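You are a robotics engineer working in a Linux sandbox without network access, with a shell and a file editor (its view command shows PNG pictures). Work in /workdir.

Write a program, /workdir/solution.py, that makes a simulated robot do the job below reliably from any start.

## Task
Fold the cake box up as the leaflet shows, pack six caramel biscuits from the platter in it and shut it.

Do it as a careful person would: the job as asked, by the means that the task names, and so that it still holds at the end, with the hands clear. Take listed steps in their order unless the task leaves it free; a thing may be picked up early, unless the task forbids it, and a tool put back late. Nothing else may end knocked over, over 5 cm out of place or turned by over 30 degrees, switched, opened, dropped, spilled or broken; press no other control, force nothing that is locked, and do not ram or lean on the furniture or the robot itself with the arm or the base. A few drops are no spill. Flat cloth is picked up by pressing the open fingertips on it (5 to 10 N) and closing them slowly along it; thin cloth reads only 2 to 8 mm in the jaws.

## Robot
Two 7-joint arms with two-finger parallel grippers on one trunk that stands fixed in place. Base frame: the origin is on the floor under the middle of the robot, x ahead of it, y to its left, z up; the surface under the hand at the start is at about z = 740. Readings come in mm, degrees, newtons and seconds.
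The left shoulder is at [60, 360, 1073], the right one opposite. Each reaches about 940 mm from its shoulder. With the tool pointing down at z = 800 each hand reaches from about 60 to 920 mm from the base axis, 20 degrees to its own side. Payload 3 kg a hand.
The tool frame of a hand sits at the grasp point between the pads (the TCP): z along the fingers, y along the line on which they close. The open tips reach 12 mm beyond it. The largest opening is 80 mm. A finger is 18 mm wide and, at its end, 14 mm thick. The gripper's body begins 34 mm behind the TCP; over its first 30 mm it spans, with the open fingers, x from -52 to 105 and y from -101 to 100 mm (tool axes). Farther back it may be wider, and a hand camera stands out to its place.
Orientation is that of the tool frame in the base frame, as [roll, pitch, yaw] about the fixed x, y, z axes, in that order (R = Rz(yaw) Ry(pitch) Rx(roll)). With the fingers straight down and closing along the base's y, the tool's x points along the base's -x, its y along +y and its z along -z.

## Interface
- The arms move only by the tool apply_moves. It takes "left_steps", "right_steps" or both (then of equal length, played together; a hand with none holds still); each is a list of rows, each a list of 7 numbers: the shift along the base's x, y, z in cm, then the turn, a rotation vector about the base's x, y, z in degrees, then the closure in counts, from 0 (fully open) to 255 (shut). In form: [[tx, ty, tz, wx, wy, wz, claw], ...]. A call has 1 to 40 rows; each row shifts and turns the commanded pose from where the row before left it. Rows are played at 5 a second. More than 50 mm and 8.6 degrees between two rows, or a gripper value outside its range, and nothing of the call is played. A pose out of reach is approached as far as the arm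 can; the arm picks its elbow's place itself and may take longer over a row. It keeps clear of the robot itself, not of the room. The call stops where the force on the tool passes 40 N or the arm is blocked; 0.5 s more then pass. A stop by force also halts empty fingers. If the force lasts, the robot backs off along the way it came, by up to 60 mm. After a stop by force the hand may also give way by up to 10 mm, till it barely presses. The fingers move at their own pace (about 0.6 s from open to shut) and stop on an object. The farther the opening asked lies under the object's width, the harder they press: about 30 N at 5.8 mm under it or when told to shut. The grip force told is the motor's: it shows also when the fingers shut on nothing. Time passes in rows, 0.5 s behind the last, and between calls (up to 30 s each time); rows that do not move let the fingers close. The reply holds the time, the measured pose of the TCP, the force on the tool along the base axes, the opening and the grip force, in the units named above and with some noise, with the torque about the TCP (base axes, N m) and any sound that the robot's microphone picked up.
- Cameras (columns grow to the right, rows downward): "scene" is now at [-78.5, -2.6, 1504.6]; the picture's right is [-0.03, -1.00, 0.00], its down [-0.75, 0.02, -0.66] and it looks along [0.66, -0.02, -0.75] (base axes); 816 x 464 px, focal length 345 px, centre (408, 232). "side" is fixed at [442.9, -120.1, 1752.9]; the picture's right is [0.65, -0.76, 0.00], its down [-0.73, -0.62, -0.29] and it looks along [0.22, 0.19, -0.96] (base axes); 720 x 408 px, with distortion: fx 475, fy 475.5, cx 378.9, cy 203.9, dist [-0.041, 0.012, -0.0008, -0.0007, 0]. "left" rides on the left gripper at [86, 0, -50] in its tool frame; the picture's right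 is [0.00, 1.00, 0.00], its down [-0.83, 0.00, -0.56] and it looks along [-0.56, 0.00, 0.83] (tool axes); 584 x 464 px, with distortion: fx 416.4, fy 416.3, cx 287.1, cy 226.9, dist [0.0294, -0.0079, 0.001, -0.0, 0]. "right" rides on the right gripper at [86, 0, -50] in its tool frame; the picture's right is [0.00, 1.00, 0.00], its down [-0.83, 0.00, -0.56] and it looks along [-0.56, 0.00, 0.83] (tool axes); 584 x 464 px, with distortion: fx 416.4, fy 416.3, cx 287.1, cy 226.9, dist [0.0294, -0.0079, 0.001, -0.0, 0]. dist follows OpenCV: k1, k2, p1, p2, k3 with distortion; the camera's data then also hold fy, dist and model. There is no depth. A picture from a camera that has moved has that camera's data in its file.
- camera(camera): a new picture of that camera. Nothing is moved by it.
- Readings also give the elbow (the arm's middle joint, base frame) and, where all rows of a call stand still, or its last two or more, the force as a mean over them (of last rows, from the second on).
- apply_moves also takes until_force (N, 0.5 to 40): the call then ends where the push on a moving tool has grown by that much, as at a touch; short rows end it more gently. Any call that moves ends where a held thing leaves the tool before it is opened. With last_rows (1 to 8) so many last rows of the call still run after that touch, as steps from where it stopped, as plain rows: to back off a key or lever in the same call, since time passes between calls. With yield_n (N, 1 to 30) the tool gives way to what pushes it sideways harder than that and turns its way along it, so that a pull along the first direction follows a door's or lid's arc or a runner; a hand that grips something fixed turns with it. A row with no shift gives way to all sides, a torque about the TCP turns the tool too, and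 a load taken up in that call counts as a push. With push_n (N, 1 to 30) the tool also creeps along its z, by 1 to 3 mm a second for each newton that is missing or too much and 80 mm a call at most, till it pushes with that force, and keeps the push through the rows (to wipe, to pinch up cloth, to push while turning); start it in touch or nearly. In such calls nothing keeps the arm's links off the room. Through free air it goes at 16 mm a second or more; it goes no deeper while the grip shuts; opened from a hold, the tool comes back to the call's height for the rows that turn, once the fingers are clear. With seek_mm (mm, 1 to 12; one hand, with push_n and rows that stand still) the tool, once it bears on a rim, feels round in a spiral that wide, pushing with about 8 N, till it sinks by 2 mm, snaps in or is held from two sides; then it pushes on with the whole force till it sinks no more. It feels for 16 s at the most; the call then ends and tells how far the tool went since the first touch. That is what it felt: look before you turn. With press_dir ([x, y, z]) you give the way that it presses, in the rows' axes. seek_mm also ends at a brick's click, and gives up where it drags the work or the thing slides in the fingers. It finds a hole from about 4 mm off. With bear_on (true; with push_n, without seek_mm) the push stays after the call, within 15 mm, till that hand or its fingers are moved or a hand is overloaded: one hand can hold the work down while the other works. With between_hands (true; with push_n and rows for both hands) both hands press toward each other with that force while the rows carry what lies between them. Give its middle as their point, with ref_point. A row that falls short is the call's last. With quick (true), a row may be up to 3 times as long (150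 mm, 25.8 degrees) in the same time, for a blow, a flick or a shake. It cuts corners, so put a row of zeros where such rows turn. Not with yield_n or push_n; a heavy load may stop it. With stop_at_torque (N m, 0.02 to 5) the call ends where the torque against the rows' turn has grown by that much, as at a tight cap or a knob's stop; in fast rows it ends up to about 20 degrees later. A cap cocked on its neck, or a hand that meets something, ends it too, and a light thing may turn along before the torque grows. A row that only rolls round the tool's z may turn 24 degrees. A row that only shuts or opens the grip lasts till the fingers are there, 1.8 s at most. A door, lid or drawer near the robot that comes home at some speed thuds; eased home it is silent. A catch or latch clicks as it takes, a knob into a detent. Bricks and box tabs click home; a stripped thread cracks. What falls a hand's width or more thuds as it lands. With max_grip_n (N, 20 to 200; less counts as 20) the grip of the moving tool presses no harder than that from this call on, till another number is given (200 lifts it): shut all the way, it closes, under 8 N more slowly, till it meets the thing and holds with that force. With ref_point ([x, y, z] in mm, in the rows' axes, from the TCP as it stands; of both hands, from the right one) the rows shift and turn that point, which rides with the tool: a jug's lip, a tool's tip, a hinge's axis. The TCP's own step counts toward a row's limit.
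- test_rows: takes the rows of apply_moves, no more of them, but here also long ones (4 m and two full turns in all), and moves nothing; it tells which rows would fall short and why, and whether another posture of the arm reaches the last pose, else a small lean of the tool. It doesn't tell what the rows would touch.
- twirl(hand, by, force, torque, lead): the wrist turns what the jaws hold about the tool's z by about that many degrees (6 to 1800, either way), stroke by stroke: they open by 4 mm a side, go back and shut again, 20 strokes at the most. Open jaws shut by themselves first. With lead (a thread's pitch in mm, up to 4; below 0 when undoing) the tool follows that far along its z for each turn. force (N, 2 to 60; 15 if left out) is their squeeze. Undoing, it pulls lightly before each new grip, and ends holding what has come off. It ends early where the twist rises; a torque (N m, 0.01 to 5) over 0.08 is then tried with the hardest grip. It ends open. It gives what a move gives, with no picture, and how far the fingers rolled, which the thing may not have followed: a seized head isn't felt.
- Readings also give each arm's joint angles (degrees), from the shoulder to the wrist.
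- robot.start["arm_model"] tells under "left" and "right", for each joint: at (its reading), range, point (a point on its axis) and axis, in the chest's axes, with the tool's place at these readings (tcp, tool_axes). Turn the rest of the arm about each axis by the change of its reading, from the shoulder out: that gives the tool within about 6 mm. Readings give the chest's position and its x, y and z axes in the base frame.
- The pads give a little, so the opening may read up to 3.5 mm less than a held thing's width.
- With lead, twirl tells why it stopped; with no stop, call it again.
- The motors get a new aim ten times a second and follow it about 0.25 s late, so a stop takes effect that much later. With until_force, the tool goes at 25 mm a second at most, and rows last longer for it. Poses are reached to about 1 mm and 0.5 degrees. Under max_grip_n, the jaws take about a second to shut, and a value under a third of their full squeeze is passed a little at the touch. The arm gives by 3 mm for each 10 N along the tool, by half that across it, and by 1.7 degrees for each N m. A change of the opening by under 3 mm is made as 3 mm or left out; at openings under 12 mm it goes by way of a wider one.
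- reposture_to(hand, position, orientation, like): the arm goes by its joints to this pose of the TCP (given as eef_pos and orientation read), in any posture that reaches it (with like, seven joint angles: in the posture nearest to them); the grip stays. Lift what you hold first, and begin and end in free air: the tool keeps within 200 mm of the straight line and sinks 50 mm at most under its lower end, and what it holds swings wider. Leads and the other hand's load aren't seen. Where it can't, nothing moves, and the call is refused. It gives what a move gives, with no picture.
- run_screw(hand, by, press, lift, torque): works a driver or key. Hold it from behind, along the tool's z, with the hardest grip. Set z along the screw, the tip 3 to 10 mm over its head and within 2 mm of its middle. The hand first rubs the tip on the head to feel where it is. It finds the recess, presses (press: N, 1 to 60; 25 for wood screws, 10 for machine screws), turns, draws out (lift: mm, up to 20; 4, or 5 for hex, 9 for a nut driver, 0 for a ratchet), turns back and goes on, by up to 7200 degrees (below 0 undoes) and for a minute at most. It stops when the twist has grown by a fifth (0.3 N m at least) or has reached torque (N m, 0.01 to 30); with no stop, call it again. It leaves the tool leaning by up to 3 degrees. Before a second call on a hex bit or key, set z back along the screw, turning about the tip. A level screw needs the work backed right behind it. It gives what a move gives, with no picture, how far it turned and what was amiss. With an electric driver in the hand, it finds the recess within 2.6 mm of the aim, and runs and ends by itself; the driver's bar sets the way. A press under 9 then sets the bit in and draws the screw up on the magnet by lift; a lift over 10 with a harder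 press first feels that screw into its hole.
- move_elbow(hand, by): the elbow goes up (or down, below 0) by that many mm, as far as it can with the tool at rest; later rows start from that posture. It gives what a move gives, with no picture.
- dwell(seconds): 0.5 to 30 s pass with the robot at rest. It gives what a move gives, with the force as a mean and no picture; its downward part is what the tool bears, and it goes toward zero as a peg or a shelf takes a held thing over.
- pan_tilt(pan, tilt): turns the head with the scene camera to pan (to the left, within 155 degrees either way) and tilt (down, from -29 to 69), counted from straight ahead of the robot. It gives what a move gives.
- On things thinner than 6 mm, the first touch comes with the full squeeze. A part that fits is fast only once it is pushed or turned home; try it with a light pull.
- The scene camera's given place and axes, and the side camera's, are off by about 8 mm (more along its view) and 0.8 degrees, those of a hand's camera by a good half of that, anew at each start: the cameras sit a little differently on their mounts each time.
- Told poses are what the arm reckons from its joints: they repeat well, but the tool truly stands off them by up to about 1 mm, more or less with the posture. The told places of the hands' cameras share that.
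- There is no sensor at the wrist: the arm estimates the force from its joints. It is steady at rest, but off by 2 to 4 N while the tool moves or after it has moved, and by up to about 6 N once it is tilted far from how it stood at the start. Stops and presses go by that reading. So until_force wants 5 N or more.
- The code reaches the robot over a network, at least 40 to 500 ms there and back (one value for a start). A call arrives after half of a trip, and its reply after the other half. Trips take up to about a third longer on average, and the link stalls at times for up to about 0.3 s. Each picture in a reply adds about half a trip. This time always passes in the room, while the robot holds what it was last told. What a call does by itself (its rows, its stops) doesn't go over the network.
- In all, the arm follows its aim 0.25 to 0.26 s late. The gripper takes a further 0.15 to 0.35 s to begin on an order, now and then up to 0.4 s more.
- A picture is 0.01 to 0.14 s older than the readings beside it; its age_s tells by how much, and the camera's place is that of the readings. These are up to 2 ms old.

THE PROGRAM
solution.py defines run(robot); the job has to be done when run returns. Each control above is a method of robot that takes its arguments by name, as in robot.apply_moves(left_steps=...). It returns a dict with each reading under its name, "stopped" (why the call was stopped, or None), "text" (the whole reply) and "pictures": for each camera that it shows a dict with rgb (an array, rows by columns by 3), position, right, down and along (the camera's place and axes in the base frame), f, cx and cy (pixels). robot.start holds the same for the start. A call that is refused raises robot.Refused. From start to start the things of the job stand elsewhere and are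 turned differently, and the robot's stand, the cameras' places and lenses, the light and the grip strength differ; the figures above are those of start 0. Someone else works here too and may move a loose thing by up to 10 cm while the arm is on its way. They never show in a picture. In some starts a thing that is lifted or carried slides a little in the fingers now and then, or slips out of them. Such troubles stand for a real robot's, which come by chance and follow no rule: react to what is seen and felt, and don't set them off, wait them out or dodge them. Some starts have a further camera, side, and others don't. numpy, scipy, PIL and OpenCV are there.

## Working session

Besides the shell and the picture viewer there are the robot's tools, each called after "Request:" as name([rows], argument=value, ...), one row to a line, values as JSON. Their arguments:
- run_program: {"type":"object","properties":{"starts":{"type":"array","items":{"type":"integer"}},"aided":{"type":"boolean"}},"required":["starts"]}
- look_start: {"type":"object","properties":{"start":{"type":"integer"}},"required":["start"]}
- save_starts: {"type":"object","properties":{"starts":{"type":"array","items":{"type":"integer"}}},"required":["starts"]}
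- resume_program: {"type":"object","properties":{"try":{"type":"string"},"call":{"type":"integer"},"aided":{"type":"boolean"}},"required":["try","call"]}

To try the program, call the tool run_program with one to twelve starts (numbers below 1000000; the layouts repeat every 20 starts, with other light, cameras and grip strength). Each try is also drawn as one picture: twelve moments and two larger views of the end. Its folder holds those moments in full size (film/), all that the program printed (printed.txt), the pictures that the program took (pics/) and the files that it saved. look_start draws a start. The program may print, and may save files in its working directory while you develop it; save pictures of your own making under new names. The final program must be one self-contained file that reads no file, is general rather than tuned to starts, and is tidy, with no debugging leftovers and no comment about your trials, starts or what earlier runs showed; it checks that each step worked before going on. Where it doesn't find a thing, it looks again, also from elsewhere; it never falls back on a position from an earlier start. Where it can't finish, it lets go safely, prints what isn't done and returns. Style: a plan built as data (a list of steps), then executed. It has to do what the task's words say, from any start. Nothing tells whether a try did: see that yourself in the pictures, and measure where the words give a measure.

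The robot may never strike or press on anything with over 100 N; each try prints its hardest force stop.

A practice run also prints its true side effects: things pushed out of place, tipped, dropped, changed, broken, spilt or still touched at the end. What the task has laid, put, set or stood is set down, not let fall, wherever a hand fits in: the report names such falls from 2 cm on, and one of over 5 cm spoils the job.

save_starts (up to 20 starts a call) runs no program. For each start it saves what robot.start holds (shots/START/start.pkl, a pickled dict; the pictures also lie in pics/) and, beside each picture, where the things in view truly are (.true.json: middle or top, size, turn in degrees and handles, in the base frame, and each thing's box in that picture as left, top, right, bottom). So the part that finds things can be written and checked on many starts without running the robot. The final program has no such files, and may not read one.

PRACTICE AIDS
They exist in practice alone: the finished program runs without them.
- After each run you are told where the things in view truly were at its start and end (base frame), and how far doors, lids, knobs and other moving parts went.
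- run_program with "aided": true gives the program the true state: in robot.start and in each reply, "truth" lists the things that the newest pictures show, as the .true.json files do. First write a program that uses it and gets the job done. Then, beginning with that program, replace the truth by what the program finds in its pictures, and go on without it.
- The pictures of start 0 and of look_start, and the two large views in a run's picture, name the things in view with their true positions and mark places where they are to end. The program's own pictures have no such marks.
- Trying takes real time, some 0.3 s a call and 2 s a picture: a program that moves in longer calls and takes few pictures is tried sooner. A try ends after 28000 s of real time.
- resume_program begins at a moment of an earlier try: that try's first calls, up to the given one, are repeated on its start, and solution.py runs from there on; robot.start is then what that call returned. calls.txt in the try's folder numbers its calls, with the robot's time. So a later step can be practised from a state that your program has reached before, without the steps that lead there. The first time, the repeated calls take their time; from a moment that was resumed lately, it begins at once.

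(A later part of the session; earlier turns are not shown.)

View /workdir/v/hand.png

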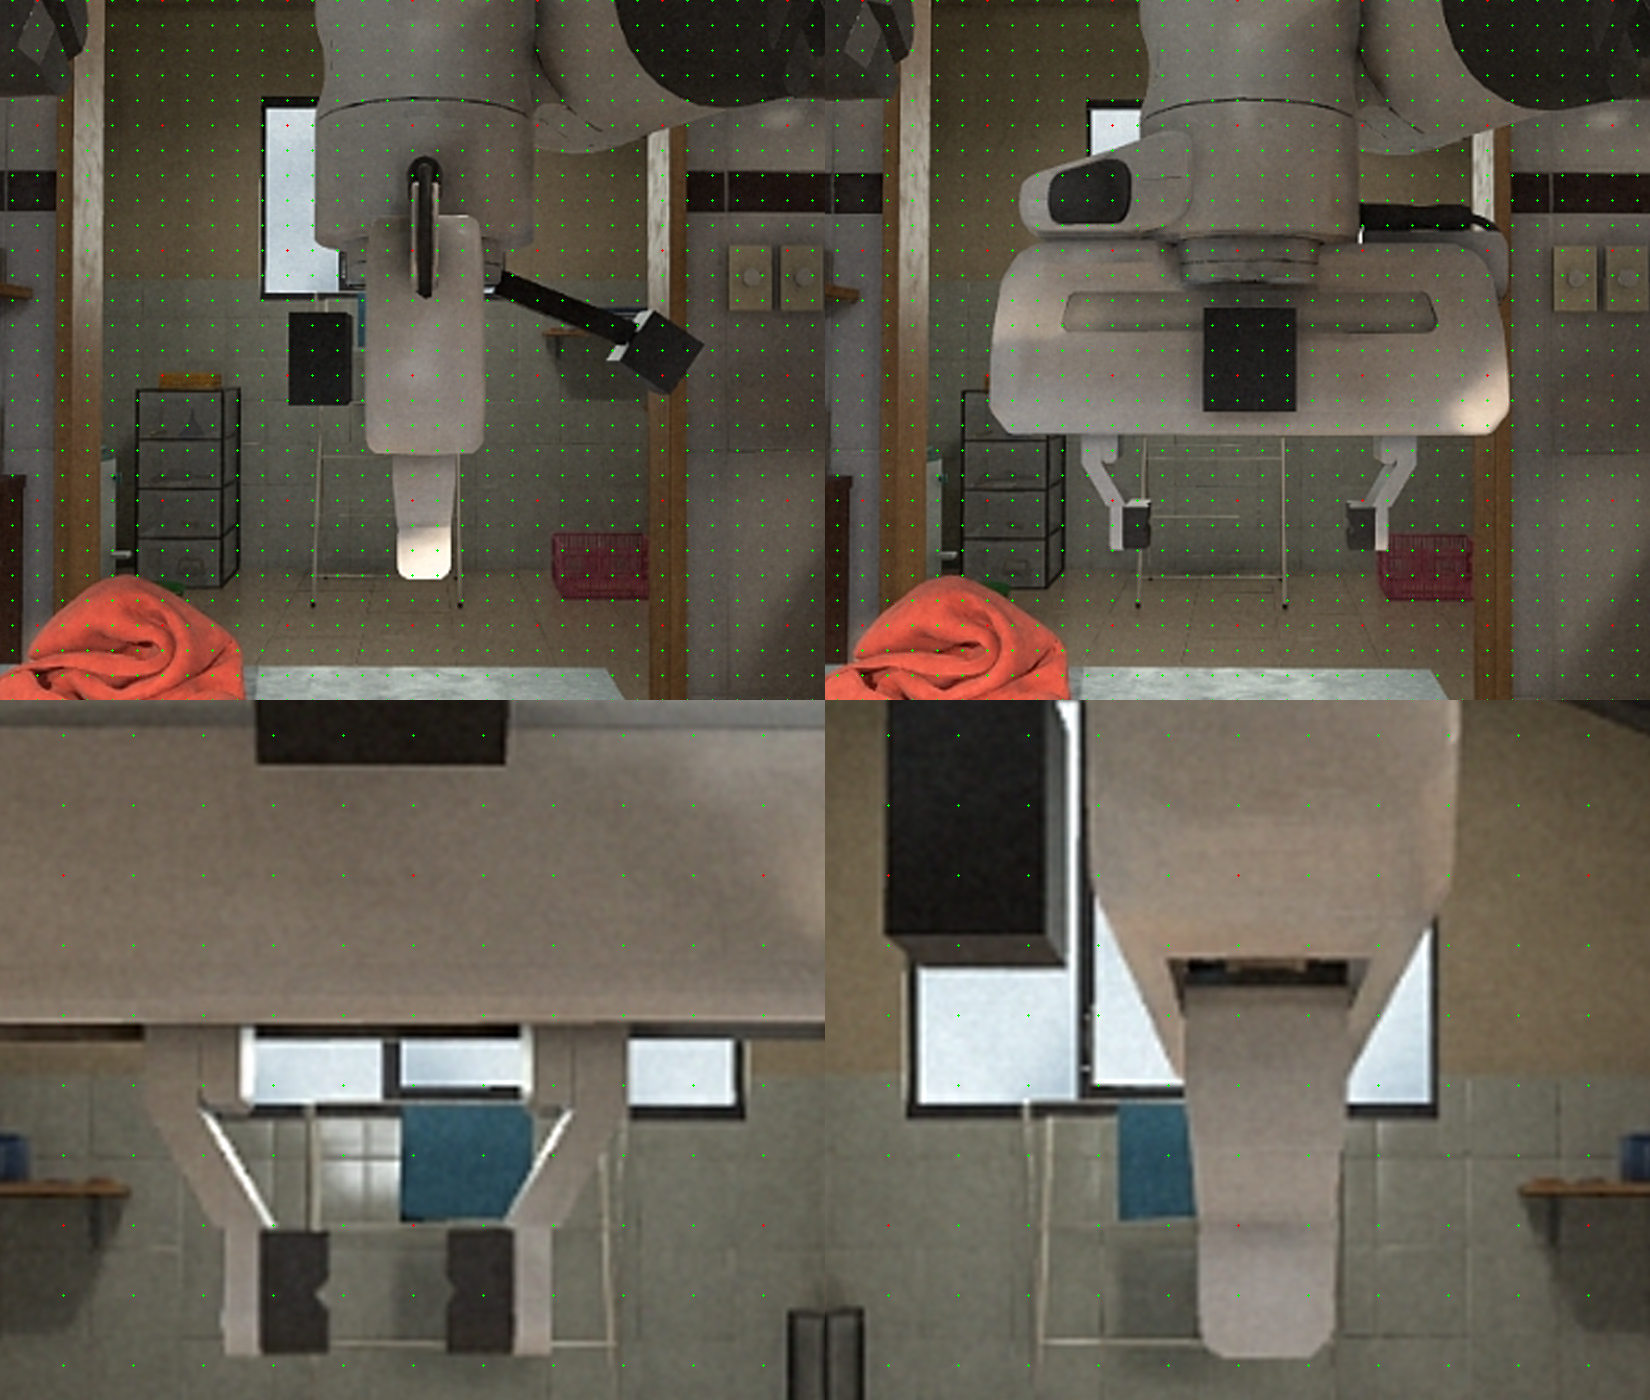

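View /workdir/v/hand2.png

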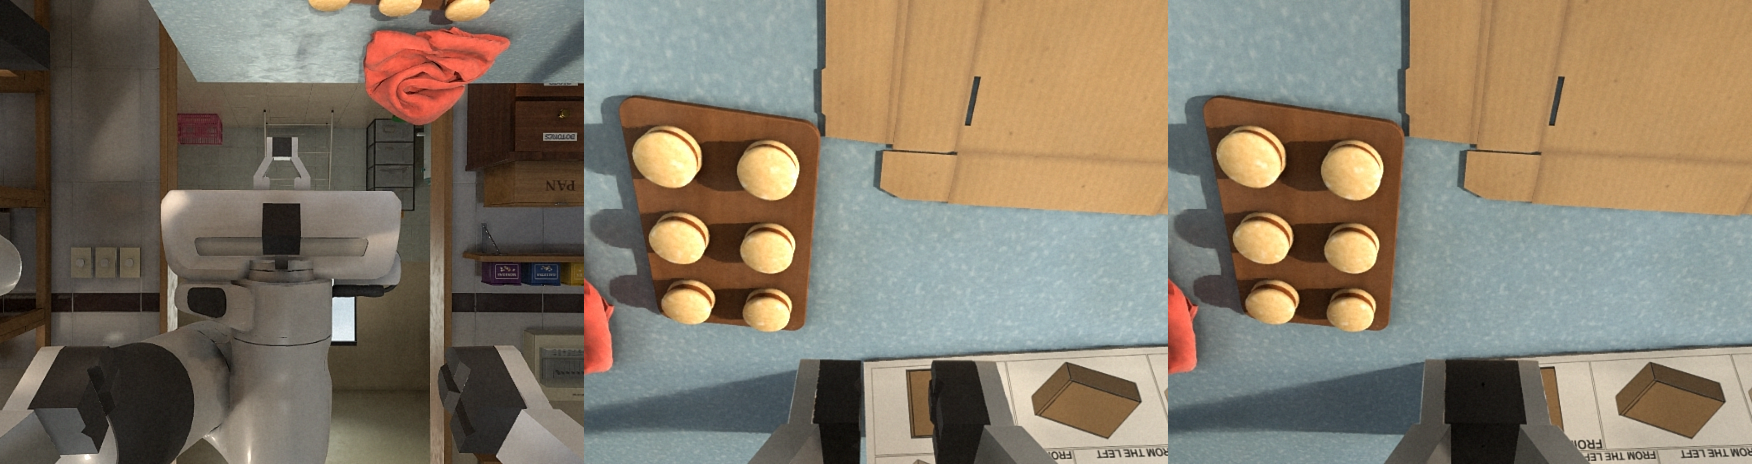

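```bash
cd /workdir; cat > dev/lib1.py <<'E'
import math, pickle
import numpy as np
from scipy.spatial.transform import Rotation as Rot

HANDS = ("left", "right")
np.set_printoptions(precision=1, suppress=True, linewidth=200)

def unit(v):
    v = np.asarray(v, float)
    return v / np.linalg.norm(v)

def turn(axis, deg):
    return Rot.from_rotvec(unit(axis) * deg, degrees=True).as_matrix()

EX, EY, EZ = np.eye(3)
DOWN = np.diag([-1.0, 1.0, -1.0])

def aim(spin, lean=0.0, toward=0.0):
    """fingers down; camera side at bearing 180+spin; the hand's body leans toward bearing `toward`."""
    t = math.radians(toward)
    return turn([-math.sin(t), math.cos(t), 0], lean) @ turn(EZ, spin) @ DOWN

def corners(w):
    return np.array([[x, s * (w / 2 + y), 12.0] for x in (-9, 9) for s in (-1, 1) for y in (0, 14)])

def at(point, R, w, on=(0, 0, 12)):
    return (np.asarray(point, float) - R @ np.asarray(on, float), R, w)

def low(point, R, w, on=(0, 0, 12)):
    """like at(), but z is the height of the lowest fingertip corner"""
    p = np.asarray(point, float) - R @ np.asarray(on, float)
    p[2] = point[2] - (corners(w) @ R.T)[:, 2].min()
    return (p, R, w)

class Rig:
    def __init__(self, robot):
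        self.robot = robot
        self.last = robot.start
        self.O, self.B = np.zeros(3), np.eye(3)
        self.cmd = {h: self.measured(h) for h in HANDS}
        self.width = {h: min(80.0, self.last[h + "_width"] + 0.1) for h in HANDS}
        self.shots = []
    def frame(self, x, y, yaw, z=740.0):
        self.O, self.B = np.array([x, y, z], float), turn(EZ, yaw)
    def measured(self, h):
        return (np.array(self.last[h + "_eef_pos"], float),
                Rot.from_euler("xyz", self.last[h + "_orientation"], degrees=True).as_matrix())
    def here(self, h, cmd=False):
        p, R = self.cmd[h] if cmd else self.measured(h)
        return ((p - self.O) @ self.B, self.B.T @ R, self.width[h])
    def sync(self, h):
        self.cmd[h] = self.measured(h)
    def go(self, step=40.0, ang=8.0, hold=0, tag="", **kw):
        paths = {h: kw.pop(h) for h in HANDS if h in kw}
        paths = {h: [v] if isinstance(v, tuple) else list(v) for h, v in paths.items()}
        m = max(len(v) for v in paths.values())
        rows = {h: [] for h in paths}
        cur = {h: self.cmd[h] for h in paths}
        wid = {h: self.width[h] for h in paths}
        for i in range(m):
            d, n = {}, 1
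            for h, v in paths.items():
                p, R, w = v[min(i, len(v) - 1)]
                p, R = self.O + self.B @ p, self.B @ R
                dp, dw = p - cur[h][0], Rot.from_matrix(R @ cur[h][1].T).as_rotvec(degrees=True)
                d[h] = dp, dw, wid[h], w
                cur[h] = p, R; wid[h] = w
                n = max(n, math.ceil(np.linalg.norm(dp) / step - 1e-6), math.ceil(np.linalg.norm(dw) / ang - 1e-6))
            for h, (dp, dw, w0, w1) in d.items():
                for k in range(n):
                    w = w0 + (w1 - w0) * (k + 1) / n
                    rows[h].append([float(x) for x in (*(dp / n / 10), *(dw / n), np.clip(255 * (1 - w / 80), 0, 255))])
        for h in rows:
            rows[h] += [[0.0] * 6 + [rows[h][-1][6]]] * hold
        total = len(next(iter(rows.values())))
        for k in range(0, total, 40):
            self.last = self.robot.apply_moves(**{h + "_steps": r[k:k + 40] for h, r in rows.items()}, **kw)
            if self.last["stopped"]:
                break
        for h in paths:
            self.cmd[h] = cur[h]; self.width[h] = wid[h]
        self.log(tag)
        for h in paths:
            if self.last["stopped"] or "push_n" in kw or np.linalg.norm(self.measured(h)[0] - cur[h][0]) > 4: self.sync(h)
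        return self.last
    def log(self, tag):
        s = f"[{self.last['time']:.0f}] {tag}:"
        for h in HANDS:
            p, R, _ = self.here(h)
            e = (self.measured(h)[0] - self.cmd[h][0]) @ self.B
            ea = np.linalg.norm(Rot.from_matrix(self.measured(h)[1] @ self.cmd[h][1].T).as_rotvec(degrees=True))
            s += f" {h[0].upper()} tip{p + R[:, 2] * 12} err{e}/{ea:.1f} F{np.array(self.last[h + '_contact_force']) @ self.B} w{self.last[h + '_width']}"
        extra = [l for l in self.last["text"].split("\n") if not l.startswith(("time", "left_", "right_", "chest", "head", "left joints", "right joints"))]
        print(s, self.last["stopped"] or "", extra or "")
    def snap(self, cam="side", tag=""):
        r = self.robot.camera(camera=cam)
        self.shots.append((tag, cam, r["pictures"][cam], r.get("truth")))
        pickle.dump(self.shots, open("shots.pkl", "wb"))
        T = r.get("truth") or []
        print("   ", tag, cam, "|", "; ".join(t["name"][9:] + f" {t['now']:.0f}" for t in T if "now" in t and abs(t["now"]) > 0.4),
              [(t["centre"], t["yaw"], t["tilt"]) for t in T if t["name"] == "cake box"])
        return r
E
cat dev/lib1.py > solution.py; cat >> solution.py <<'E'

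def run(robot):
    a = Rig(robot)
    a.frame(527, 110, -3.4)
    RL = aim(0, 12, 180)
    RR = aim(180, 1, 180)
    a.go(left=low([-50, 45, 60], RL, 0), right=low([160, -30, 150], aim(90), 0), tag="over")
    a.go(right=low([160, -30, 40], RR, 0), left=low([-50, 45, 10], RL, 0), tag="over")
    a.go(left=low([-50, 45, -4], RL, 0), step=2, until_force=6, tag="touch L")
    a.go(left=a.here("left"), hold=4, push_n=10, bear_on=True, tag="bear")
    a.go(right=low([152, -30, 6], RR, 0), tag="near")
    a.go(right=low([152, -30, -4], RR, 0), step=1, until_force=6, tag="touch R")
    a.go(right=a.here("right"), hold=3, tag="rest")
    for z in (1.5, 1.0, 0.5, 0, -0.5, -1, 0.3):
        a.go(right=low([152, -30, z], RR, 0), hold=3, tag=f"z {z}")
    on = (-9, 0, 12)
    for x in (140, 139, 138, 137, 136):
        a.go(right=low([x, -30, 0.3], RR, 0, on), hold=2, tag=f"x {x}")
    for ang in (5, 10, 20, 30):
        t = math.radians(ang)
        a.go(right=low([89.4 + 46.6 * math.cos(t), -30, 0.3 + 46.6 * math.sin(t)], RR, 0, on), step=2, hold=2, tag=f"a {ang}")
    a.snap("scene")
    for x in (110, 91, 70, 60):
        a.go(right=low([x, -30, 26], RR, 0, on), step=4, hold=2, tag=f"x {x}")
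        a.snap("scene")
        a.go(right=low([135, -30, 26], RR, 0, on), step=10, hold=2, tag=f"back")
        a.snap("scene")
    robot.dwell(seconds=20); a.snap("scene")
E
```

```text
(no output)
```

Request:
run_program(starts=[0], aided=true)

```text
start 0: the program ran to its end; ended at 83 s after 42 calls; force stops 0; side effects: cake box is still touched; picture: runs/004_start0/film.png
truly, at the start (base frame, mm): cake box middle [527.0, 110.0, 741.0], turned -3.0 degrees; caramel biscuit middle [764.0, -233.0, 758.0], turned 82.0 degrees; cake box inside top [527.0, 112.0, 743.0], turned -3.0 degrees; caramel biscuit middle [775.0, -158.0, 758.0], turned 122.0 degrees; caramel biscuit middle [687.0, -223.0, 758.0], turned 162.0 degrees; caramel biscuit middle [698.0, -147.0, 758.0], turned -158.0 degrees; caramel biscuit middle [610.0, -212.0, 758.0], turned -118.0 degrees; caramel biscuit middle [621.0, -136.0, 758.0], turned -78.0 degrees; cake box right back ear middle [648.0, 222.0, 741.0], turned to 0.0 degrees (shut 90.0, open 0.0); cake box right side middle [641.0, 103.0, 741.0], turned to 0.0 degrees (shut 90.0, open 0.0); cake box right lid wing middle [645.0, 340.0, 741.0], turned to 0.0 degrees (shut 90.0, open 0.0); cake box back wall middle [534.0, 229.0, 741.0], turned to -0.0 degrees (shut 90.0, open 0.0); cake box lid middle [541.0, 343.0, 741.0], turned to 0.0 degrees (shut 90.0, open 0.0); cake box inner wall middle [516.0, -64.0, 741.0], turned to 0.0 degrees (shut 90.0, open 0.0); cake box leaflet middle [947.0, 155.0, 873.0], turned -84.0 degrees; cake box wall top middle [518.0, -37.0, 741.0], turned to -0.0 degrees (shut 90.0, open 0.0)
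truly, at the end (base frame, mm): cake box middle [526.0, 109.0, 741.0], turned -4.0 degrees; caramel biscuit middle [764.0, -233.0, 758.0], turned 82.0 degrees; cake box inside top [527.0, 111.0, 743.0], turned -4.0 degrees; caramel biscuit middle [775.0, -158.0, 758.0], turned 122.0 degrees; caramel biscuit middle [687.0, -223.0, 758.0], turned 162.0 degrees; caramel biscuit middle [698.0, -147.0, 758.0], turned -158.0 degrees; caramel biscuit middle [610.0, -212.0, 758.0], turned -118.0 degrees; caramel biscuit middle [621.0, -136.0, 758.0], turned -78.0 degrees; cake box right side middle [640.0, 101.0, 742.0], turned to 0.7 degrees (shut 90.0, open 0.0); cake box left side middle [413.0, 117.0, 742.0], turned to 0.1 degrees (shut 90.0, open 0.0); cake box back wall middle [535.0, 228.0, 741.0], turned to 0.0 degrees (shut 90.0, open 0.0); cake box left back ear middle [421.0, 236.0, 742.0], turned to 0.1 degrees (shut 90.0, open 0.0); cake box right front ear middle [631.0, -19.0, 742.0], turned to -0.0 degrees (shut 90.0, open 0.0); cake box right back ear middle [649.0, 219.0, 742.0], turned to 0.0 degrees (shut 90.0, open 0.0); cake box front wall middle [518.0, -10.0, 742.0], turned to -0.0 degrees (shut 90.0, open 0.0); cake box left front ear middle [404.0, -3.0, 742.0], turned to -0.0 degrees (shut 90.0, open 0.0)
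truly, parts that move: cake box right back ear turns from 90 (shut) to 0 (open) degrees: 0 at the start, 0 to 0 on the way, 0 at the end; cake box right side turns from 90 (shut) to 0 (open) degrees: 0 at the start, 0 to 0.7 on the way, 0.7 at the end; cake box right lid wing turns from 90 (shut) to 0 (open) degrees: 0 at the start, 0 to 0 on the way, 0 at the end; cake box back wall turns from 90 (shut) to 0 (open) degrees: -0 at the start, -0 to -0 on the way, 0 at the end; cake box lid turns from 90 (shut) to 0 (open) degrees: 0 at the start, 0 to 0 on the way, 0 at the end; cake box inner wall turns from 90 (shut) to 0 (open) degrees: 0 at the start, 0 to 0 on the way, 0 at the end; cake box wall top turns from 90 (shut) to 0 (open) degrees: -0 at the start, -0 to -0 on the way, -0 at the end; cake box left side turns from 90 (shut) to 0 (open) degrees: -0 at the start, -0 to 0.1 on the way, 0.1 at the end
5 -0.8] w0.0  
[32] a 5: L tip[-50.1  44.3   5. ] err[-0.5 -0.3  0. ]/0.1 F[-1.4  2.2  9.9] w0.0 R tip[144.9 -29.    4.2] err[ 0.1  1.  -0.3]/0.2 F[ 0.4  0.7 -1.7] w0.0  
[34] a 10: L tip[-50.   44.3   5. ] err[-0.4 -0.3  0. ]/0.0 F[-1.1  2.2  9.9] w0.0 R tip[144.2 -28.8   8.7] err[-0.1  1.2  0.2]/0.2 F[ 0.4 -0.9 -0.9] w0.0  
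[36] a 20: L tip[-50.   44.3   5. ] err[-0.4 -0.3  0. ]/0.0 F[-0.9  2.2  9.8] w0.0 R tip[142.3 -29.1  16.5] err[0.1 0.9 0.1]/0.2 F[ 1.4 -0.7 -0.6] w0.0  
[38] a 30: L tip[-49.9  44.3   5. ] err[-0.3 -0.3  0. ]/0.0 F[-0.9  2.2  9.7] w0.0 R tip[138.6 -29.6  24.1] err[-0.2  0.5  0.3]/0.2 F[ 1.9  0.1 -0.7] w0.0  
     scene | right side 1 [([526.0, 109.0, 741.0], -4.0, 0)]
[40] x 110: L tip[-49.9  44.3   5. ] err[-0.3 -0.3  0. ]/0.0 F[-0.9  2.1  9.7] w0.0 R tip[119.8 -29.5  26.5] err[0.9 0.5 0.3]/0.1 F[ 1.5 -0.6 -0.8] w0.0  
     scene | right side 1 [([526.0, 109.0, 741.0], -4.0, 0)]
[42] back: L tip[-49.8  44.3   5. ] err[-0.2 -0.3  0. ]/0.0 F[-0.8  2.3  9.6] w0.0 R tip[144.  -30.1  26.4] err[ 0.1 -0.1  0.2]/0.2 F[-0.3 -0.8  0.8] w0.0  
     scene | right side 1 [([526.0, 109.0, 741.0], -4.0, 0)]
[45] x 91: L tip[-49.8  44.3   5. ] err[-0.2 -0.3  0. ]/0.0 F[-0.6  2.1  9.6] w0.0 R tip[100.3 -30.3  26.6] err[ 0.3 -0.3  0.4]/0.1 F[ 0.7 -1.1  0.8] w0.0  
     scene | right side 1 [([526.0, 109.0, 741.0], -4.0, 0)]
[47] back: L tip[-49.7  44.3   5. ] err[-0.1 -0.3  0. ]/0.0 F[-0.4  2.1  9.7] w0.0 R tip[144.6 -30.8  26.4] err[ 0.6 -0.8  0.2]/0.2 F[ 0.4  0.2 -0.9] w0.0  
     scene | right side 1 [([526.0, 109.0, 741.0], -4.0, 0)]
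[52] x 70: L tip[-49.7  44.2   5. ] err[-0.1 -0.4  0. ]/0.0 F[-0.4  2.1  9.8] w0.0 R tip[ 79.7 -31.   26.4] err[ 0.7 -1.   0.2]/0.1 F[ 0.7  0.1 -1.2] w0.0  
     scene | right side 1 [([526.0, 109.0, 741.0], -4.0, 0)]
[54] back: L tip[-49.6  44.2   5. ] err[ 0.  -0.4  0. ]/0.0 F[-0.1  2.2  9.5] w0.0 R tip[144.8 -31.   26.1] err[ 0.8 -1.  -0.1]/0.2 F[ 0.  -0.2  0. ] w0.0  
     scene | right side 1 [([526.0, 109.0, 741.0], -4.0, 0)]
[60] x 60: L tip[-49.6  44.2   5. ] err[ 0.  -0.4  0. ]/0.0 F[-0.1  2.2  9.4] w0.0 R tip[ 70.9 -31.7  26.4] err[ 1.9 -1.7  0.2]/0.1 F[ 1.3 -1.1 -0.3] w0.0  
     scene | right side 1 [([526.0, 109.0, 741.0], -4.0, 0)]
[62] back: L tip[-49.6  44.2   5. ] err[ 0.  -0.4  0. ]/0.0 F[0.1 0.6 9.2] w0.0 R tip[146.1 -32.6  27. ] err[ 2.1 -2.6  0.8]/0.2 F[ 0.6  1.3 -1.3] w0.0  
     scene | right side 1 [([526.0, 109.0, 741.0], -4.0, 0)]
     scene | right side 1 [([526.0, 109.0, 741.0], -4.0, 0)]
```

```bash
cd /workdir; head -22 runs/004_start0/printed.txt
```

```text
[3] over: L tip[-50.1  44.9  61.8] err[-0.1 -0.1 -0.1]/0.1 F[ 1.6 -0.   2.2] w0.0 R tip[160.3 -29.8 150.1] err[0.3 0.2 0.1]/0.2 F[ 0.6 -0.1  0.1] w0.0  
[6] over: L tip[-50.1  44.9  11.7] err[-0.1 -0.1 -0.2]/0.1 F[2.1 1.2 0.8] w0.0 R tip[160.4 -29.4  39.9] err[ 0.4  0.6 -0.3]/0.4 F[ 0.1 -0.1  0.3] w0.0  
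[8] touch L: L tip[-50.4  44.9   5. ] err[-0.4 -0.2  7.1]/0.1 F[1.9 2.  2.1] w0.0 R tip[160.4 -29.7  39.7] err[ 0.4  0.4 -0.5]/0.2 F[ 0.2 -0.4 -0.1] w0.0 stopped in row 5 (left hand): the force on the tool changed by as much as was asked; the commanded pose now lies on the row's line, as far along as the tool got ["stopped in row 5 (left hand): the force on the tool changed by as much as was asked; the commanded pose now lies on the row's line, as far along as the tool got"]
[10] bear: L tip[-49.7  44.6   5. ] err[ 0.7 -0.3  0. ]/0.1 F[-1.2  2.3  9.4] w0.0 R tip[160.3 -29.8  39.8] err[ 0.4  0.2 -0.4]/0.2 F[ 0.3 -0.4 -0.1] w0.0  
[10] near: L tip[-49.7  44.6   5. ] err[0. 0. 0.]/0.1 F[-0.8  2.4  8.9] w0.0 R tip[151.8 -29.7   6.3] err[-0.2  0.3  0.1]/0.2 F[ 0.   1.  -0.5] w0.0  
[13] touch R: L tip[-49.7  44.6   5. ] err[0. 0. 0.]/0.0 F[-0.7  3.3 12. ] w0.0 R tip[151.7 -30.1   0.1] err[-0.2 -0.1  3.9]/0.2 F[-0.9  1.4 -0.5] w0.0 stopped in row 10 (right hand): the force on the tool changed by as much as was asked; the commanded pose now lies on the row's line, as far along as the tool got ["stopped in row 10 (right hand): the force on the tool changed by as much as was asked; the commanded pose now lies on the row's line, as far along as the tool got"]
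[14] rest: L tip[-49.7  44.6   5. ] err[0. 0. 0.]/0.1 F[0.  3.  9.7] w0.0 R tip[152.  -30.1   0.2] err[0.3 0.  0.1]/0.0 F[-1.   1.3 -0.6] w0.0  
[16] z 1.5: L tip[-49.6  44.6   5. ] err[0.1 0.  0. ]/0.1 F[0.  2.8 9.4] w0.0 R tip[152.1 -30.    1.5] err[ 0.2  0.1 -0.2]/0.2 F[-0.8  1.1 -0.4] w0.0  
[17] z 1.0: L tip[-49.6  44.6   5. ] err[0.1 0.  0. ]/0.1 F[0.  2.9 9.6] w0.0 R tip[152.1 -30.    1.5] err[0.2 0.1 0.3]/0.2 F[-0.8  1.2 -0.4] w0.0  
[19] z 0.5: L tip[-49.6  44.6   5. ] err[0.1 0.  0. ]/0.1 F[-0.1  2.9  9.7] w0.0 R tip[151.8 -30.2   0.6] err[-0.1 -0.2 -0.1]/0.2 F[-0.6  1.  -0.4] w0.0  
[20] z 0: L tip[-49.6  44.6   5. ] err[0.1 0.  0. ]/0.1 F[0.  2.9 9.5] w0.0 R tip[151.8 -30.2   0.6] err[-0.1 -0.2  0.4]/0.2 F[-0.7  0.9 -0.4] w0.0  
[22] z -0.5: L tip[-49.6  44.6   5. ] err[0.1 0.  0. ]/0.1 F[0.1 3.  9.6] w0.0 R tip[152.9 -29.1   0.4] err[0.9 0.9 0.7]/0.1 F[0.2 2.5 1.5] w0.0  
[23] z -1: L tip[-49.6  44.6   5. ] err[0.1 0.  0. ]/0.1 F[0.3 3.  9.6] w0.0 R tip[152.9 -29.1   0.4] err[0.9 0.9 1.2]/0.1 F[0.2 2.6 2. ] w0.0  
[24] z 0.3: L tip[-49.6  44.5   5. ] err[ 0.1 -0.1  0. ]/0.1 F[0.1 2.8 9.6] w0.0 R tip[152.7 -29.2   0.4] err[ 0.7  0.8 -0.1]/0.2 F[-0.7  1.1 -0.1] w0.0  
[26] x 140: L tip[-49.6  44.5   5. ] err[ 0.1 -0.1  0. ]/0.0 F[0.1 2.8 9.5] w0.0 R tip[149.5 -29.4   0.5] err[0.5 0.6 0. ]/0.2 F[-0.1  0.7 -0.6] w0.0  
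[27] x 139: L tip[-49.6  44.5   5. ] err[ 0.1 -0.1  0. ]/0.0 F[0.1 2.8 9.6] w0.0 R tip[148.4 -29.2   0.6] err[0.4 0.8 0.1]/0.2 F[ 0.4  0.7 -0.8] w0.0  
[28] x 138: L tip[-49.6  44.5   5. ] err[ 0.1 -0.1  0. ]/0.0 F[0.2 2.8 9.6] w0.0 R tip[147.7 -29.5   0.5] err[0.7 0.5 0. ]/0.1 F[ 1.9  1.1 -0.7] w0.0  
[29] x 137: L tip[-49.7  44.5   5. ] err[ 0.  -0.1  0. ]/0.0 F[-0.3  2.8  9.7] w0.0 R tip[147.4 -29.8   0.5] err[1.4 0.2 0. ]/0.1 F[ 3.3  0.8 -0.9] w0.0  
[30] x 136: L tip[-49.8  44.5   5. ] err[-0.1 -0.1  0. ]/0.1 F[-0.8  2.7  9.7] w0.0 R tip[147.1 -30.1   0.8] err[ 2.1 -0.   0.3]/0.2 F[ 5.3 -0.5 -0.8] w0.0  
[32] a 5: L tip[-50.1  44.3   5. ] err[-0.5 -0.3  0. ]/0.1 F[-1.4  2.2  9.9] w0.0 R tip[144.9 -29.    4.2] err[ 0.1  1.  -0.3]/0.2 F[ 0.4  0.7 -1.7] w0.0  
[34] a 10: L tip[-50.   44.3   5. ] err[-0.4 -0.3  0. ]/0.0 F[-1.1  2.2  9.9] w0.0 R tip[144.2 -28.8   8.7] err[-0.1  1.2  0.2]/0.2 F[ 0.4 -0.9 -0.9] w0.0  
[36] a 20: L tip[-50.   44.3   5. ] err[-0.4 -0.3  0. ]/0.0 F[-0.9  2.2  9.8] w0.0 R tip[142.3 -29.1  16.5] err[0.1 0.9 0.1]/0.2 F[ 1.4 -0.7 -0.6] w0.0  
```

View /workdir/runs/004_start0/film.png

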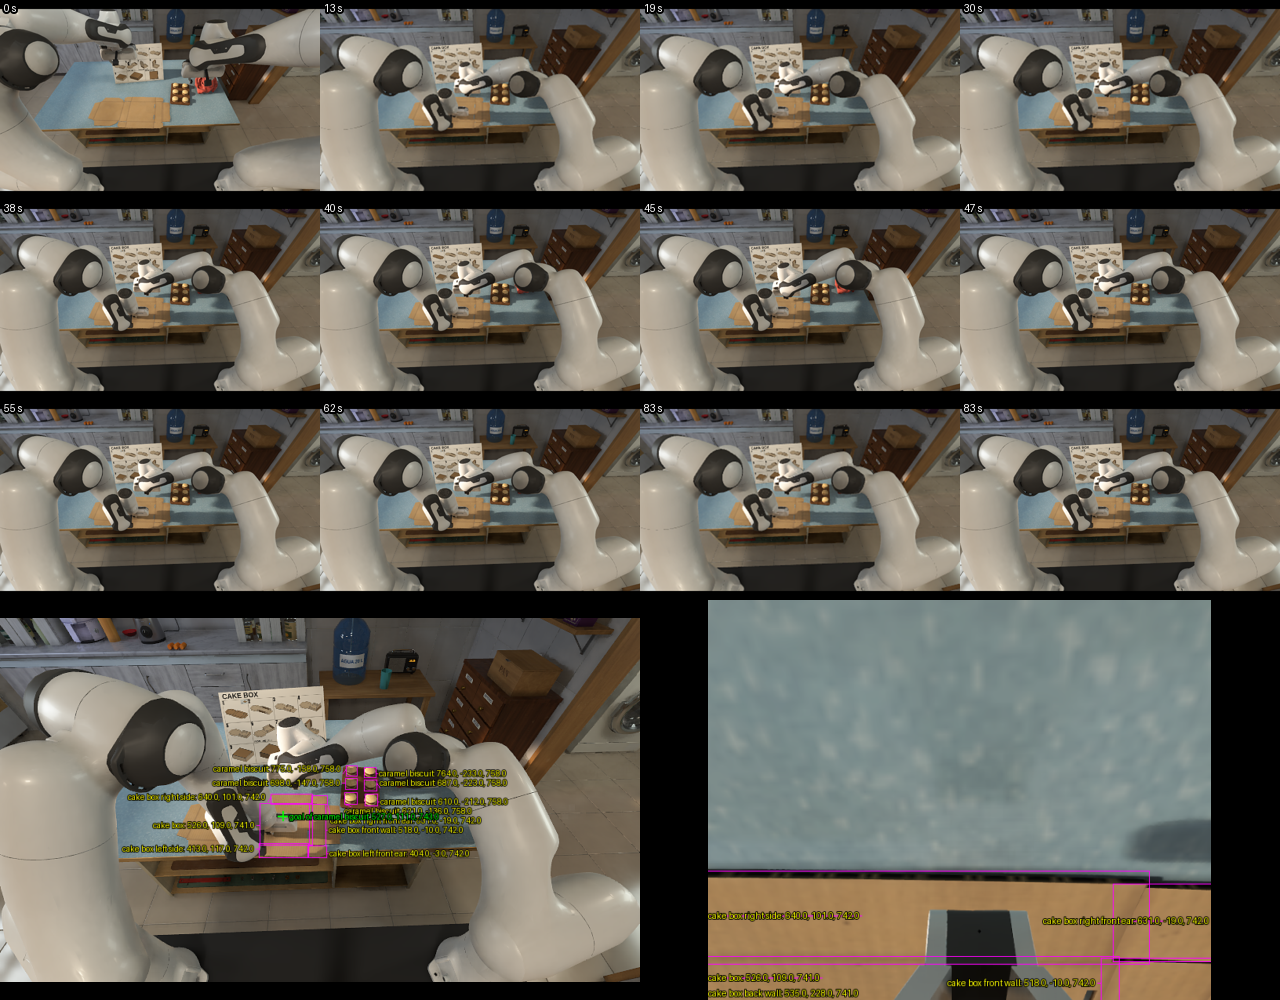

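```bash
cd /workdir; sed -i 's/print(s, self.last\["stopped"\] or "", extra or "")/print(s, [e[:110] for e in extra] or "")/' dev/lib1.py; cat dev/lib1.py > solution.py; cat >> solution.py <<'E'

def run(robot):
    a = Rig(robot)
    a.frame(527, 110, -3.4)
    RL = aim(0, 12, 180)
    a.go(left=low([-60, 0, 60], RL, 80), right=low([160, 0, 150], aim(90), 80), tag="over")
    a.go(left=low([-60, 0, 8], RL, 80), tag="over")
    a.go(left=low([-60, 0, -4], RL, 80), step=2, until_force=6, tag="touch L")
    a.go(left=a.here("left"), hold=4, push_n=25, bear_on=True, tag="bear")
    RR = aim(90, 3, 0)
    on = (0, 40, 12) if RR[0, 1] > 0 else (0, -40, 12)
    for push in (2, 4, 6):
        a.sync("right")
        a.go(right=low([143, 0, 8], RR, 80, on), tag="near")
        a.sync("right")
        a.go(right=low([143, 0, -4], RR, 80, on), step=1, until_force=5, tag="touch R")
        a.go(right=low([130, 0, 0.1], RR, 80, on), step=1, until_force=5, tag="touch edge")
        p, R, w = a.here("right"); x0 = (p + R @ on)[0]
        print("edge", x0)
        a.go(right=low([x0 - push, 0, 0.1], RR, 80, on), step=1, hold=3, tag="push")
        r = 48.1 - push
        for ang in (2, 5, 10, 20):
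            t = math.radians(ang)
            a.go(right=low([x0 - 48.1 + r * math.cos(t), 0, 0.1 + r * math.sin(t)], RR, 80, on), step=1, hold=3, tag=f"a {ang}")
        rep = a.snap("scene")
        ang = [t["now"] for t in rep["truth"] if t["name"] == "cake box right side"]
        if ang and ang[0] > 5: break
    for x in (110, 91, 70, 60):
        a.go(right=low([x, 0, 26], RR, 80, on), step=4, hold=2, tag=f"x {x}")
        a.snap("scene")
        a.go(right=low([139, 0, 26], RR, 80, on), step=10, hold=2, tag=f"back")
        a.snap("scene")
    robot.dwell(seconds=20); a.snap("scene")
E
```

```text
(no output)
```

Request:
run_program(starts=[0], aided=true)

```text
start 0: the program ran to its end; ended at 68 s after 31 calls; force stops 3, the hardest at 45 N; side effects: none; picture: runs/005_start0/film.png
truly, at the start (base frame, mm): cake box middle [527.0, 110.0, 741.0], turned -3.0 degrees; caramel biscuit middle [764.0, -233.0, 758.0], turned 82.0 degrees; cake box inside top [527.0, 112.0, 743.0], turned -3.0 degrees; caramel biscuit middle [775.0, -158.0, 758.0], turned 122.0 degrees; caramel biscuit middle [687.0, -223.0, 758.0], turned 162.0 degrees; caramel biscuit middle [698.0, -147.0, 758.0], turned -158.0 degrees; caramel biscuit middle [610.0, -212.0, 758.0], turned -118.0 degrees; caramel biscuit middle [621.0, -136.0, 758.0], turned -78.0 degrees; cake box right back ear middle [648.0, 222.0, 741.0], turned to 0.0 degrees (shut 90.0, open 0.0); cake box right side middle [641.0, 103.0, 741.0], turned to 0.0 degrees (shut 90.0, open 0.0); cake box right lid wing middle [645.0, 340.0, 741.0], turned to 0.0 degrees (shut 90.0, open 0.0); cake box back wall middle [534.0, 229.0, 741.0], turned to -0.0 degrees (shut 90.0, open 0.0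); cake box lid middle [541.0, 343.0, 741.0], turned to 0.0 degrees (shut 90.0, open 0.0); cake box inner wall middle [516.0, -64.0, 741.0], turned to 0.0 degrees (shut 90.0, open 0.0); cake box leaflet middle [947.0, 155.0, 873.0], turned -84.0 degrees; cake box wall top middle [518.0, -37.0, 741.0], turned to -0.0 degrees (shut 90.0, open 0.0)
truly, at the end (base frame, mm): cake box middle [525.0, 109.0, 741.0], turned -4.0 degrees; caramel biscuit middle [764.0, -233.0, 758.0], turned 82.0 degrees; cake box inside top [525.0, 110.0, 743.0], turned -4.0 degrees; caramel biscuit middle [775.0, -158.0, 758.0], turned 122.0 degrees; caramel biscuit middle [687.0, -223.0, 758.0], turned 162.0 degrees; caramel biscuit middle [698.0, -147.0, 758.0], turned -158.0 degrees; caramel biscuit middle [610.0, -212.0, 758.0], turned -118.0 degrees; caramel biscuit middle [621.0, -136.0, 758.0], turned -78.0 degrees; cake box right side middle [639.0, 101.0, 742.0], turned to 0.1 degrees (shut 90.0, open 0.0); cake box left side middle [411.0, 116.0, 742.0], turned to 1.3 degrees (shut 90.0, open 0.0); cake box right back ear middle [646.0, 220.0, 742.0], turned to 0.3 degrees (shut 90.0, open 0.0); cake box right front ear middle [631.0, -19.0, 742.0], turned to 0.0 degrees (shut 90.0, open 0.0); cake box left front ear middle [403.0, -4.0, 742.0], turned to 0.0 degrees (shut 90.0, open 0.0); cake box left back ear middle [418.0, 234.0, 742.0], turned to 0.1 degrees (shut 90.0, open 0.0); cake box front wall middle [517.0, -10.0, 742.0], turned to 0.0 degrees (shut 90.0, open 0.0); cake box back wall middle [532.0, 228.0, 742.0], turned to 0.0 degrees (shut 90.0, open 0.0)
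truly, parts that move: cake box right back ear turns from 90 (shut) to 0 (open) degrees: 0 at the start, 0 to 0.3 on the way, 0.3 at the end; cake box right side turns from 90 (shut) to 0 (open) degrees: 0 at the start, 0 to 11.5 on the way, 0.1 at the end; cake box right lid wing turns from 90 (shut) to 0 (open) degrees: 0 at the start, 0 to 0 on the way, 0 at the end; cake box back wall turns from 90 (shut) to 0 (open) degrees: -0 at the start, -0 to 0.5 on the way, 0 at the end; cake box lid turns from 90 (shut) to 0 (open) degrees: 0 at the start, 0 to 0 on the way, 0 at the end; cake box inner wall turns from 90 (shut) to 0 (open) degrees: 0 at the start, 0 to 0 on the way, -0 at the end; cake box wall top turns from 90 (shut) to 0 (open) degrees: -0 at the start, -0 to -0 on the way, -0 at the end; cake box left side turns from 90 (shut) to 0 (open) degrees: -0 at the start, -0 to 1.4 on the way, 1.3 at the end
2 18.1] err[ 3.5 -0.2 -0.6]/0.3 F[ 9.   2.9 -2.5] w79.9 
     scene | right side 12; left side 1; back wall 0 [([527.0, 110.0, 743.0], -3.0, 1)]
[28] x 110: L tip[-58.5  -0.9   4.9] err[ 0.1 -0.2  0.1]/0.8 F[-7.8  4.3 25.3] w79.9 R tip[72.6  0.  28.7] err[ 2.6  0.  -0.1]/0.8 F[ 6.   0.8 -0.8] w79.9 
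     scene | left side 1 [([527.0, 110.0, 741.0], -4.0, 0)]
[30] back: L tip[-58.4  -1.    4.8] err[ 0.4 -0.3  0. ]/0.0 F[-5.3  2.4 25. ] w79.9 R tip[99.   0.6 28.1] err[ 0.1  0.6 -0.7]/0.7 F[-0.2 -0.5  1.1] w79.9 
     scene | left side 1 [([527.0, 110.0, 741.0], -4.0, 0)]
[34] x 91: L tip[-58.9  -2.2   5.9] err[-1.  -1.5  0.9]/4.3 F[ 1.4 -1.1  1.5] w79.9 R tip[65.5 -4.3 28.3] err[15.  -4.2 -0.6]/3.4 F[ 0.7 -0.6 -0.6] w79.9 ['stops so far: 1, the hardest at 40 N', 'stopped in row 14 (right hand): the force on the tool passed its limit at 40 N (the readings are from after th']
     scene | left side 1 [([525.0, 109.0, 741.0], -4.0, 0)]
[36] back: L tip[-61.1  -2.7   5.7] err[-2.9 -1.9  0.8]/3.0 F[ 1.4 -0.4  2.5] w79.9 R tip[99.1 -1.2 29.5] err[-0.1 -1.2  0.7]/0.8 F[ 1.6 -0.4  0. ] w79.9 ['stops so far: 1, the hardest at 40 N']
     scene | left side 1 [([525.0, 109.0, 741.0], -4.0, 0)]
[39] x 70: L tip[-62.   -3.6  10.3] err[-4.6 -2.8  5.1]/7.2 F[0.5 1.  0. ] w79.9 R tip[61.4 -4.1 32.7] err[31.6 -4.1  3.9]/2.6 F[ 0.7  0.1 -0.4] w79.9 ['stops so far: 2, the hardest at 42 N', 'stopped in row 15 (left hand): the force on the tool passed its limit at 42 N (the readings are from after the']
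     scene | left side 1 [([525.0, 109.0, 741.0], -4.0, 0)]
[41] back: L tip[-63.4  -3.3   9.2] err[-5.8 -2.4  4.1]/5.8 F[1.2 1.3 2.2] w79.9 R tip[98.8  0.2 28.8] err[-0.4  0.2 -0. ]/0.8 F[ 0.3 -1.   1. ] w79.9 ['stops so far: 2, the hardest at 42 N']
     scene | left side 1 [([525.0, 109.0, 741.0], -4.0, 0)]
[45] x 60: L tip[-64.5  -1.6  14.5] err[-7.7 -0.8  9.1]/10.0 F[0.7 0.  0.3] w79.9 R tip[56.3 -2.1 34.7] err[36.6 -2.2  5.9]/2.6 F[ 0.2 -1.1  0.8] w79.9 ['stops so far: 3, the hardest at 45 N', 'stopped in row 17 (right hand): the force on the tool passed its limit at 45 N (the readings are from after th']
     scene | left side 1 [([525.0, 109.0, 741.0], -4.0, 0)]
[48] back: L tip[-64.2  -2.9  14.6] err[-7.3 -1.9  9.3]/9.4 F[1.2 0.1 2. ] w79.9 R tip[100.4  -0.8  28.9] err[ 1.2 -0.8  0.1]/0.5 F[-0.   0.6 -0.5] w79.9 ['stops so far: 3, the hardest at 45 N']
     scene | left side 1 [([525.0, 109.0, 741.0], -4.0, 0)]
     scene | left side 1 [([525.0, 109.0, 741.0], -4.0, 0)]
```

```bash
cd /workdir; cat $(ls -d runs/* | tail -1)/printed.txt | cut -c1-260
```

```text
[3] over: L tip[-59.8  -0.5  61.7] err[ 0.2 -0.5 -0.2]/0.3 F[2.1 0.5 1.9] w79.9 R tip[159.6   0.5 150.2] err[-0.4  0.6  0.2]/0.4 F[-0.   0.1  0.4] w79.9 
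[4] over: L tip[-59.4   0.4  10.3] err[0.7 0.3 0.4]/0.3 F[1.  0.1 2.4] w79.9 R tip[159.4  -0.2 150.2] err[-0.6 -0.1  0.2]/0.1 F[-0.1  0.2  0.8] w79.9 
[6] touch L: L tip[-59.6  -0.2   5.2] err[ 0.4 -0.2  7.3]/0.2 F[1.6 1.3 2.7] w79.9 R tip[159.5  -0.2 150.2] err[-0.5 -0.1  0.2]/0.1 F[0.1 0.  0.5] w79.9 ['stopped in row 5 (left hand): the force on the tool changed by as much as was asked; the commanded pose n
[7] bear: L tip[-58.8  -0.7   4.8] err[ 0.8 -0.6 -0.4]/0.2 F[-5.4  2.4 25.2] w79.9 R tip[159.1  -0.3 150.6] err[-0.9 -0.3  0.6]/0.1 F[0.1 0.1 0.5] w79.9 
[8] near: L tip[-58.7  -0.7   4.8] err[0.1 0.  0. ]/0.1 F[-5.6  2.2 25.2] w79.9 R tip[103.6   0.1  11.2] err[0.5 0.1 0.4]/0.3 F[ 0.  -0.2  0.1] w79.9 
[12] touch R: L tip[-58.6  -0.8   4.8] err[ 0.2 -0.1  0. ]/0.1 F[-4.7  2.  22.2] w79.9 R tip[103.9  -0.1   3. ] err[ 0.8 -0.1  4.2]/0.2 F[-1.2  1.1  1. ] w79.9 ['stopped in row 12 (right hand): the force on the tool changed by as much as was asked; the command
[14] touch edge: L tip[-58.5  -0.8   4.8] err[ 0.3 -0.1  0. ]/0.1 F[-5.3  2.3 25.1] w79.9 R tip[98.8 -0.2  2.8] err[ 8.7 -0.2 -0.1]/0.4 F[ 2.5  2.  -0.5] w79.9 ['stopped in row 8 (right hand): the force on the tool changed by as much as was asked; the commande
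edge 138.77715291315613
[16] push: L tip[-58.5  -0.8   4.8] err[ 0.3 -0.1  0. ]/0.1 F[-5.1  2.3 25.1] w79.9 R tip[98.8 -0.   3.2] err[ 2.  -0.   0.3]/0.2 F[4.7 0.4 0.9] w79.9 
[17] a 2: L tip[-58.5  -0.8   4.8] err[ 0.3 -0.1  0. ]/0.1 F[-5.5  2.4 25. ] w79.9 R tip[98.8  0.1  3.9] err[ 2.   0.1 -0.6]/0.3 F[ 5.4  1.  -0.6] w79.9 
[19] a 5: L tip[-58.5  -0.8   4.8] err[ 0.3 -0.1  0. ]/0.1 F[-5.4  2.3 25.1] w79.9 R tip[98.8 -0.1  6.3] err[ 2.2 -0.1 -0.6]/0.4 F[ 5.9  1.4 -1.7] w79.9 
[21] a 10: L tip[-58.5  -0.9   4.8] err[ 0.3 -0.2  0. ]/0.1 F[-5.5  2.5 25.1] w79.9 R tip[98.4 -0.  10. ] err[ 2.3 -0.  -0.9]/0.4 F[ 6.   2.5 -2.1] w79.9 
[24] a 20: L tip[-58.6  -0.9   5.3] err[ 0.2 -0.2  0.5]/0.0 F[-6.   2.3 25.8] w79.9 R tip[97.5 -0.2 18.1] err[ 3.5 -0.2 -0.6]/0.3 F[ 9.   2.9 -2.5] w79.9 
     scene | right side 12; left side 1; back wall 0 [([527.0, 110.0, 743.0], -3.0, 1)]
[28] x 110: L tip[-58.5  -0.9   4.9] err[ 0.1 -0.2  0.1]/0.8 F[-7.8  4.3 25.3] w79.9 R tip[72.6  0.  28.7] err[ 2.6  0.  -0.1]/0.8 F[ 6.   0.8 -0.8] w79.9 
     scene | left side 1 [([527.0, 110.0, 741.0], -4.0, 0)]
[30] back: L tip[-58.4  -1.    4.8] err[ 0.4 -0.3  0. ]/0.0 F[-5.3  2.4 25. ] w79.9 R tip[99.   0.6 28.1] err[ 0.1  0.6 -0.7]/0.7 F[-0.2 -0.5  1.1] w79.9 
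     scene | left side 1 [([527.0, 110.0, 741.0], -4.0, 0)]
[34] x 91: L tip[-58.9  -2.2   5.9] err[-1.  -1.5  0.9]/4.3 F[ 1.4 -1.1  1.5] w79.9 R tip[65.5 -4.3 28.3] err[15.  -4.2 -0.6]/3.4 F[ 0.7 -0.6 -0.6] w79.9 ['stops so far: 1, the hardest at 40 N', 'stopped in row 14 (right hand): the force on the tool passed its
     scene | left side 1 [([525.0, 109.0, 741.0], -4.0, 0)]
[36] back: L tip[-61.1  -2.7   5.7] err[-2.9 -1.9  0.8]/3.0 F[ 1.4 -0.4  2.5] w79.9 R tip[99.1 -1.2 29.5] err[-0.1 -1.2  0.7]/0.8 F[ 1.6 -0.4  0. ] w79.9 ['stops so far: 1, the hardest at 40 N']
     scene | left side 1 [([525.0, 109.0, 741.0], -4.0, 0)]
[39] x 70: L tip[-62.   -3.6  10.3] err[-4.6 -2.8  5.1]/7.2 F[0.5 1.  0. ] w79.9 R tip[61.4 -4.1 32.7] err[31.6 -4.1  3.9]/2.6 F[ 0.7  0.1 -0.4] w79.9 ['stops so far: 2, the hardest at 42 N', 'stopped in row 15 (left hand): the force on the tool passed its lim
     scene | left side 1 [([525.0, 109.0, 741.0], -4.0, 0)]
[41] back: L tip[-63.4  -3.3   9.2] err[-5.8 -2.4  4.1]/5.8 F[1.2 1.3 2.2] w79.9 R tip[98.8  0.2 28.8] err[-0.4  0.2 -0. ]/0.8 F[ 0.3 -1.   1. ] w79.9 ['stops so far: 2, the hardest at 42 N']
     scene | left side 1 [([525.0, 109.0, 741.0], -4.0, 0)]
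[45] x 60: L tip[-64.5  -1.6  14.5] err[-7.7 -0.8  9.1]/10.0 F[0.7 0.  0.3] w79.9 R tip[56.3 -2.1 34.7] err[36.6 -2.2  5.9]/2.6 F[ 0.2 -1.1  0.8] w79.9 ['stops so far: 3, the hardest at 45 N', 'stopped in row 17 (right hand): the force on the tool passed its l
     scene | left side 1 [([525.0, 109.0, 741.0], -4.0, 0)]
[48] back: L tip[-64.2  -2.9  14.6] err[-7.3 -1.9  9.3]/9.4 F[1.2 0.1 2. ] w79.9 R tip[100.4  -0.8  28.9] err[ 1.2 -0.8  0.1]/0.5 F[-0.   0.6 -0.5] w79.9 ['stops so far: 3, the hardest at 45 N']
     scene | left side 1 [([525.0, 109.0, 741.0], -4.0, 0)]
     scene | left side 1 [([525.0, 109.0, 741.0], -4.0, 0)]
```

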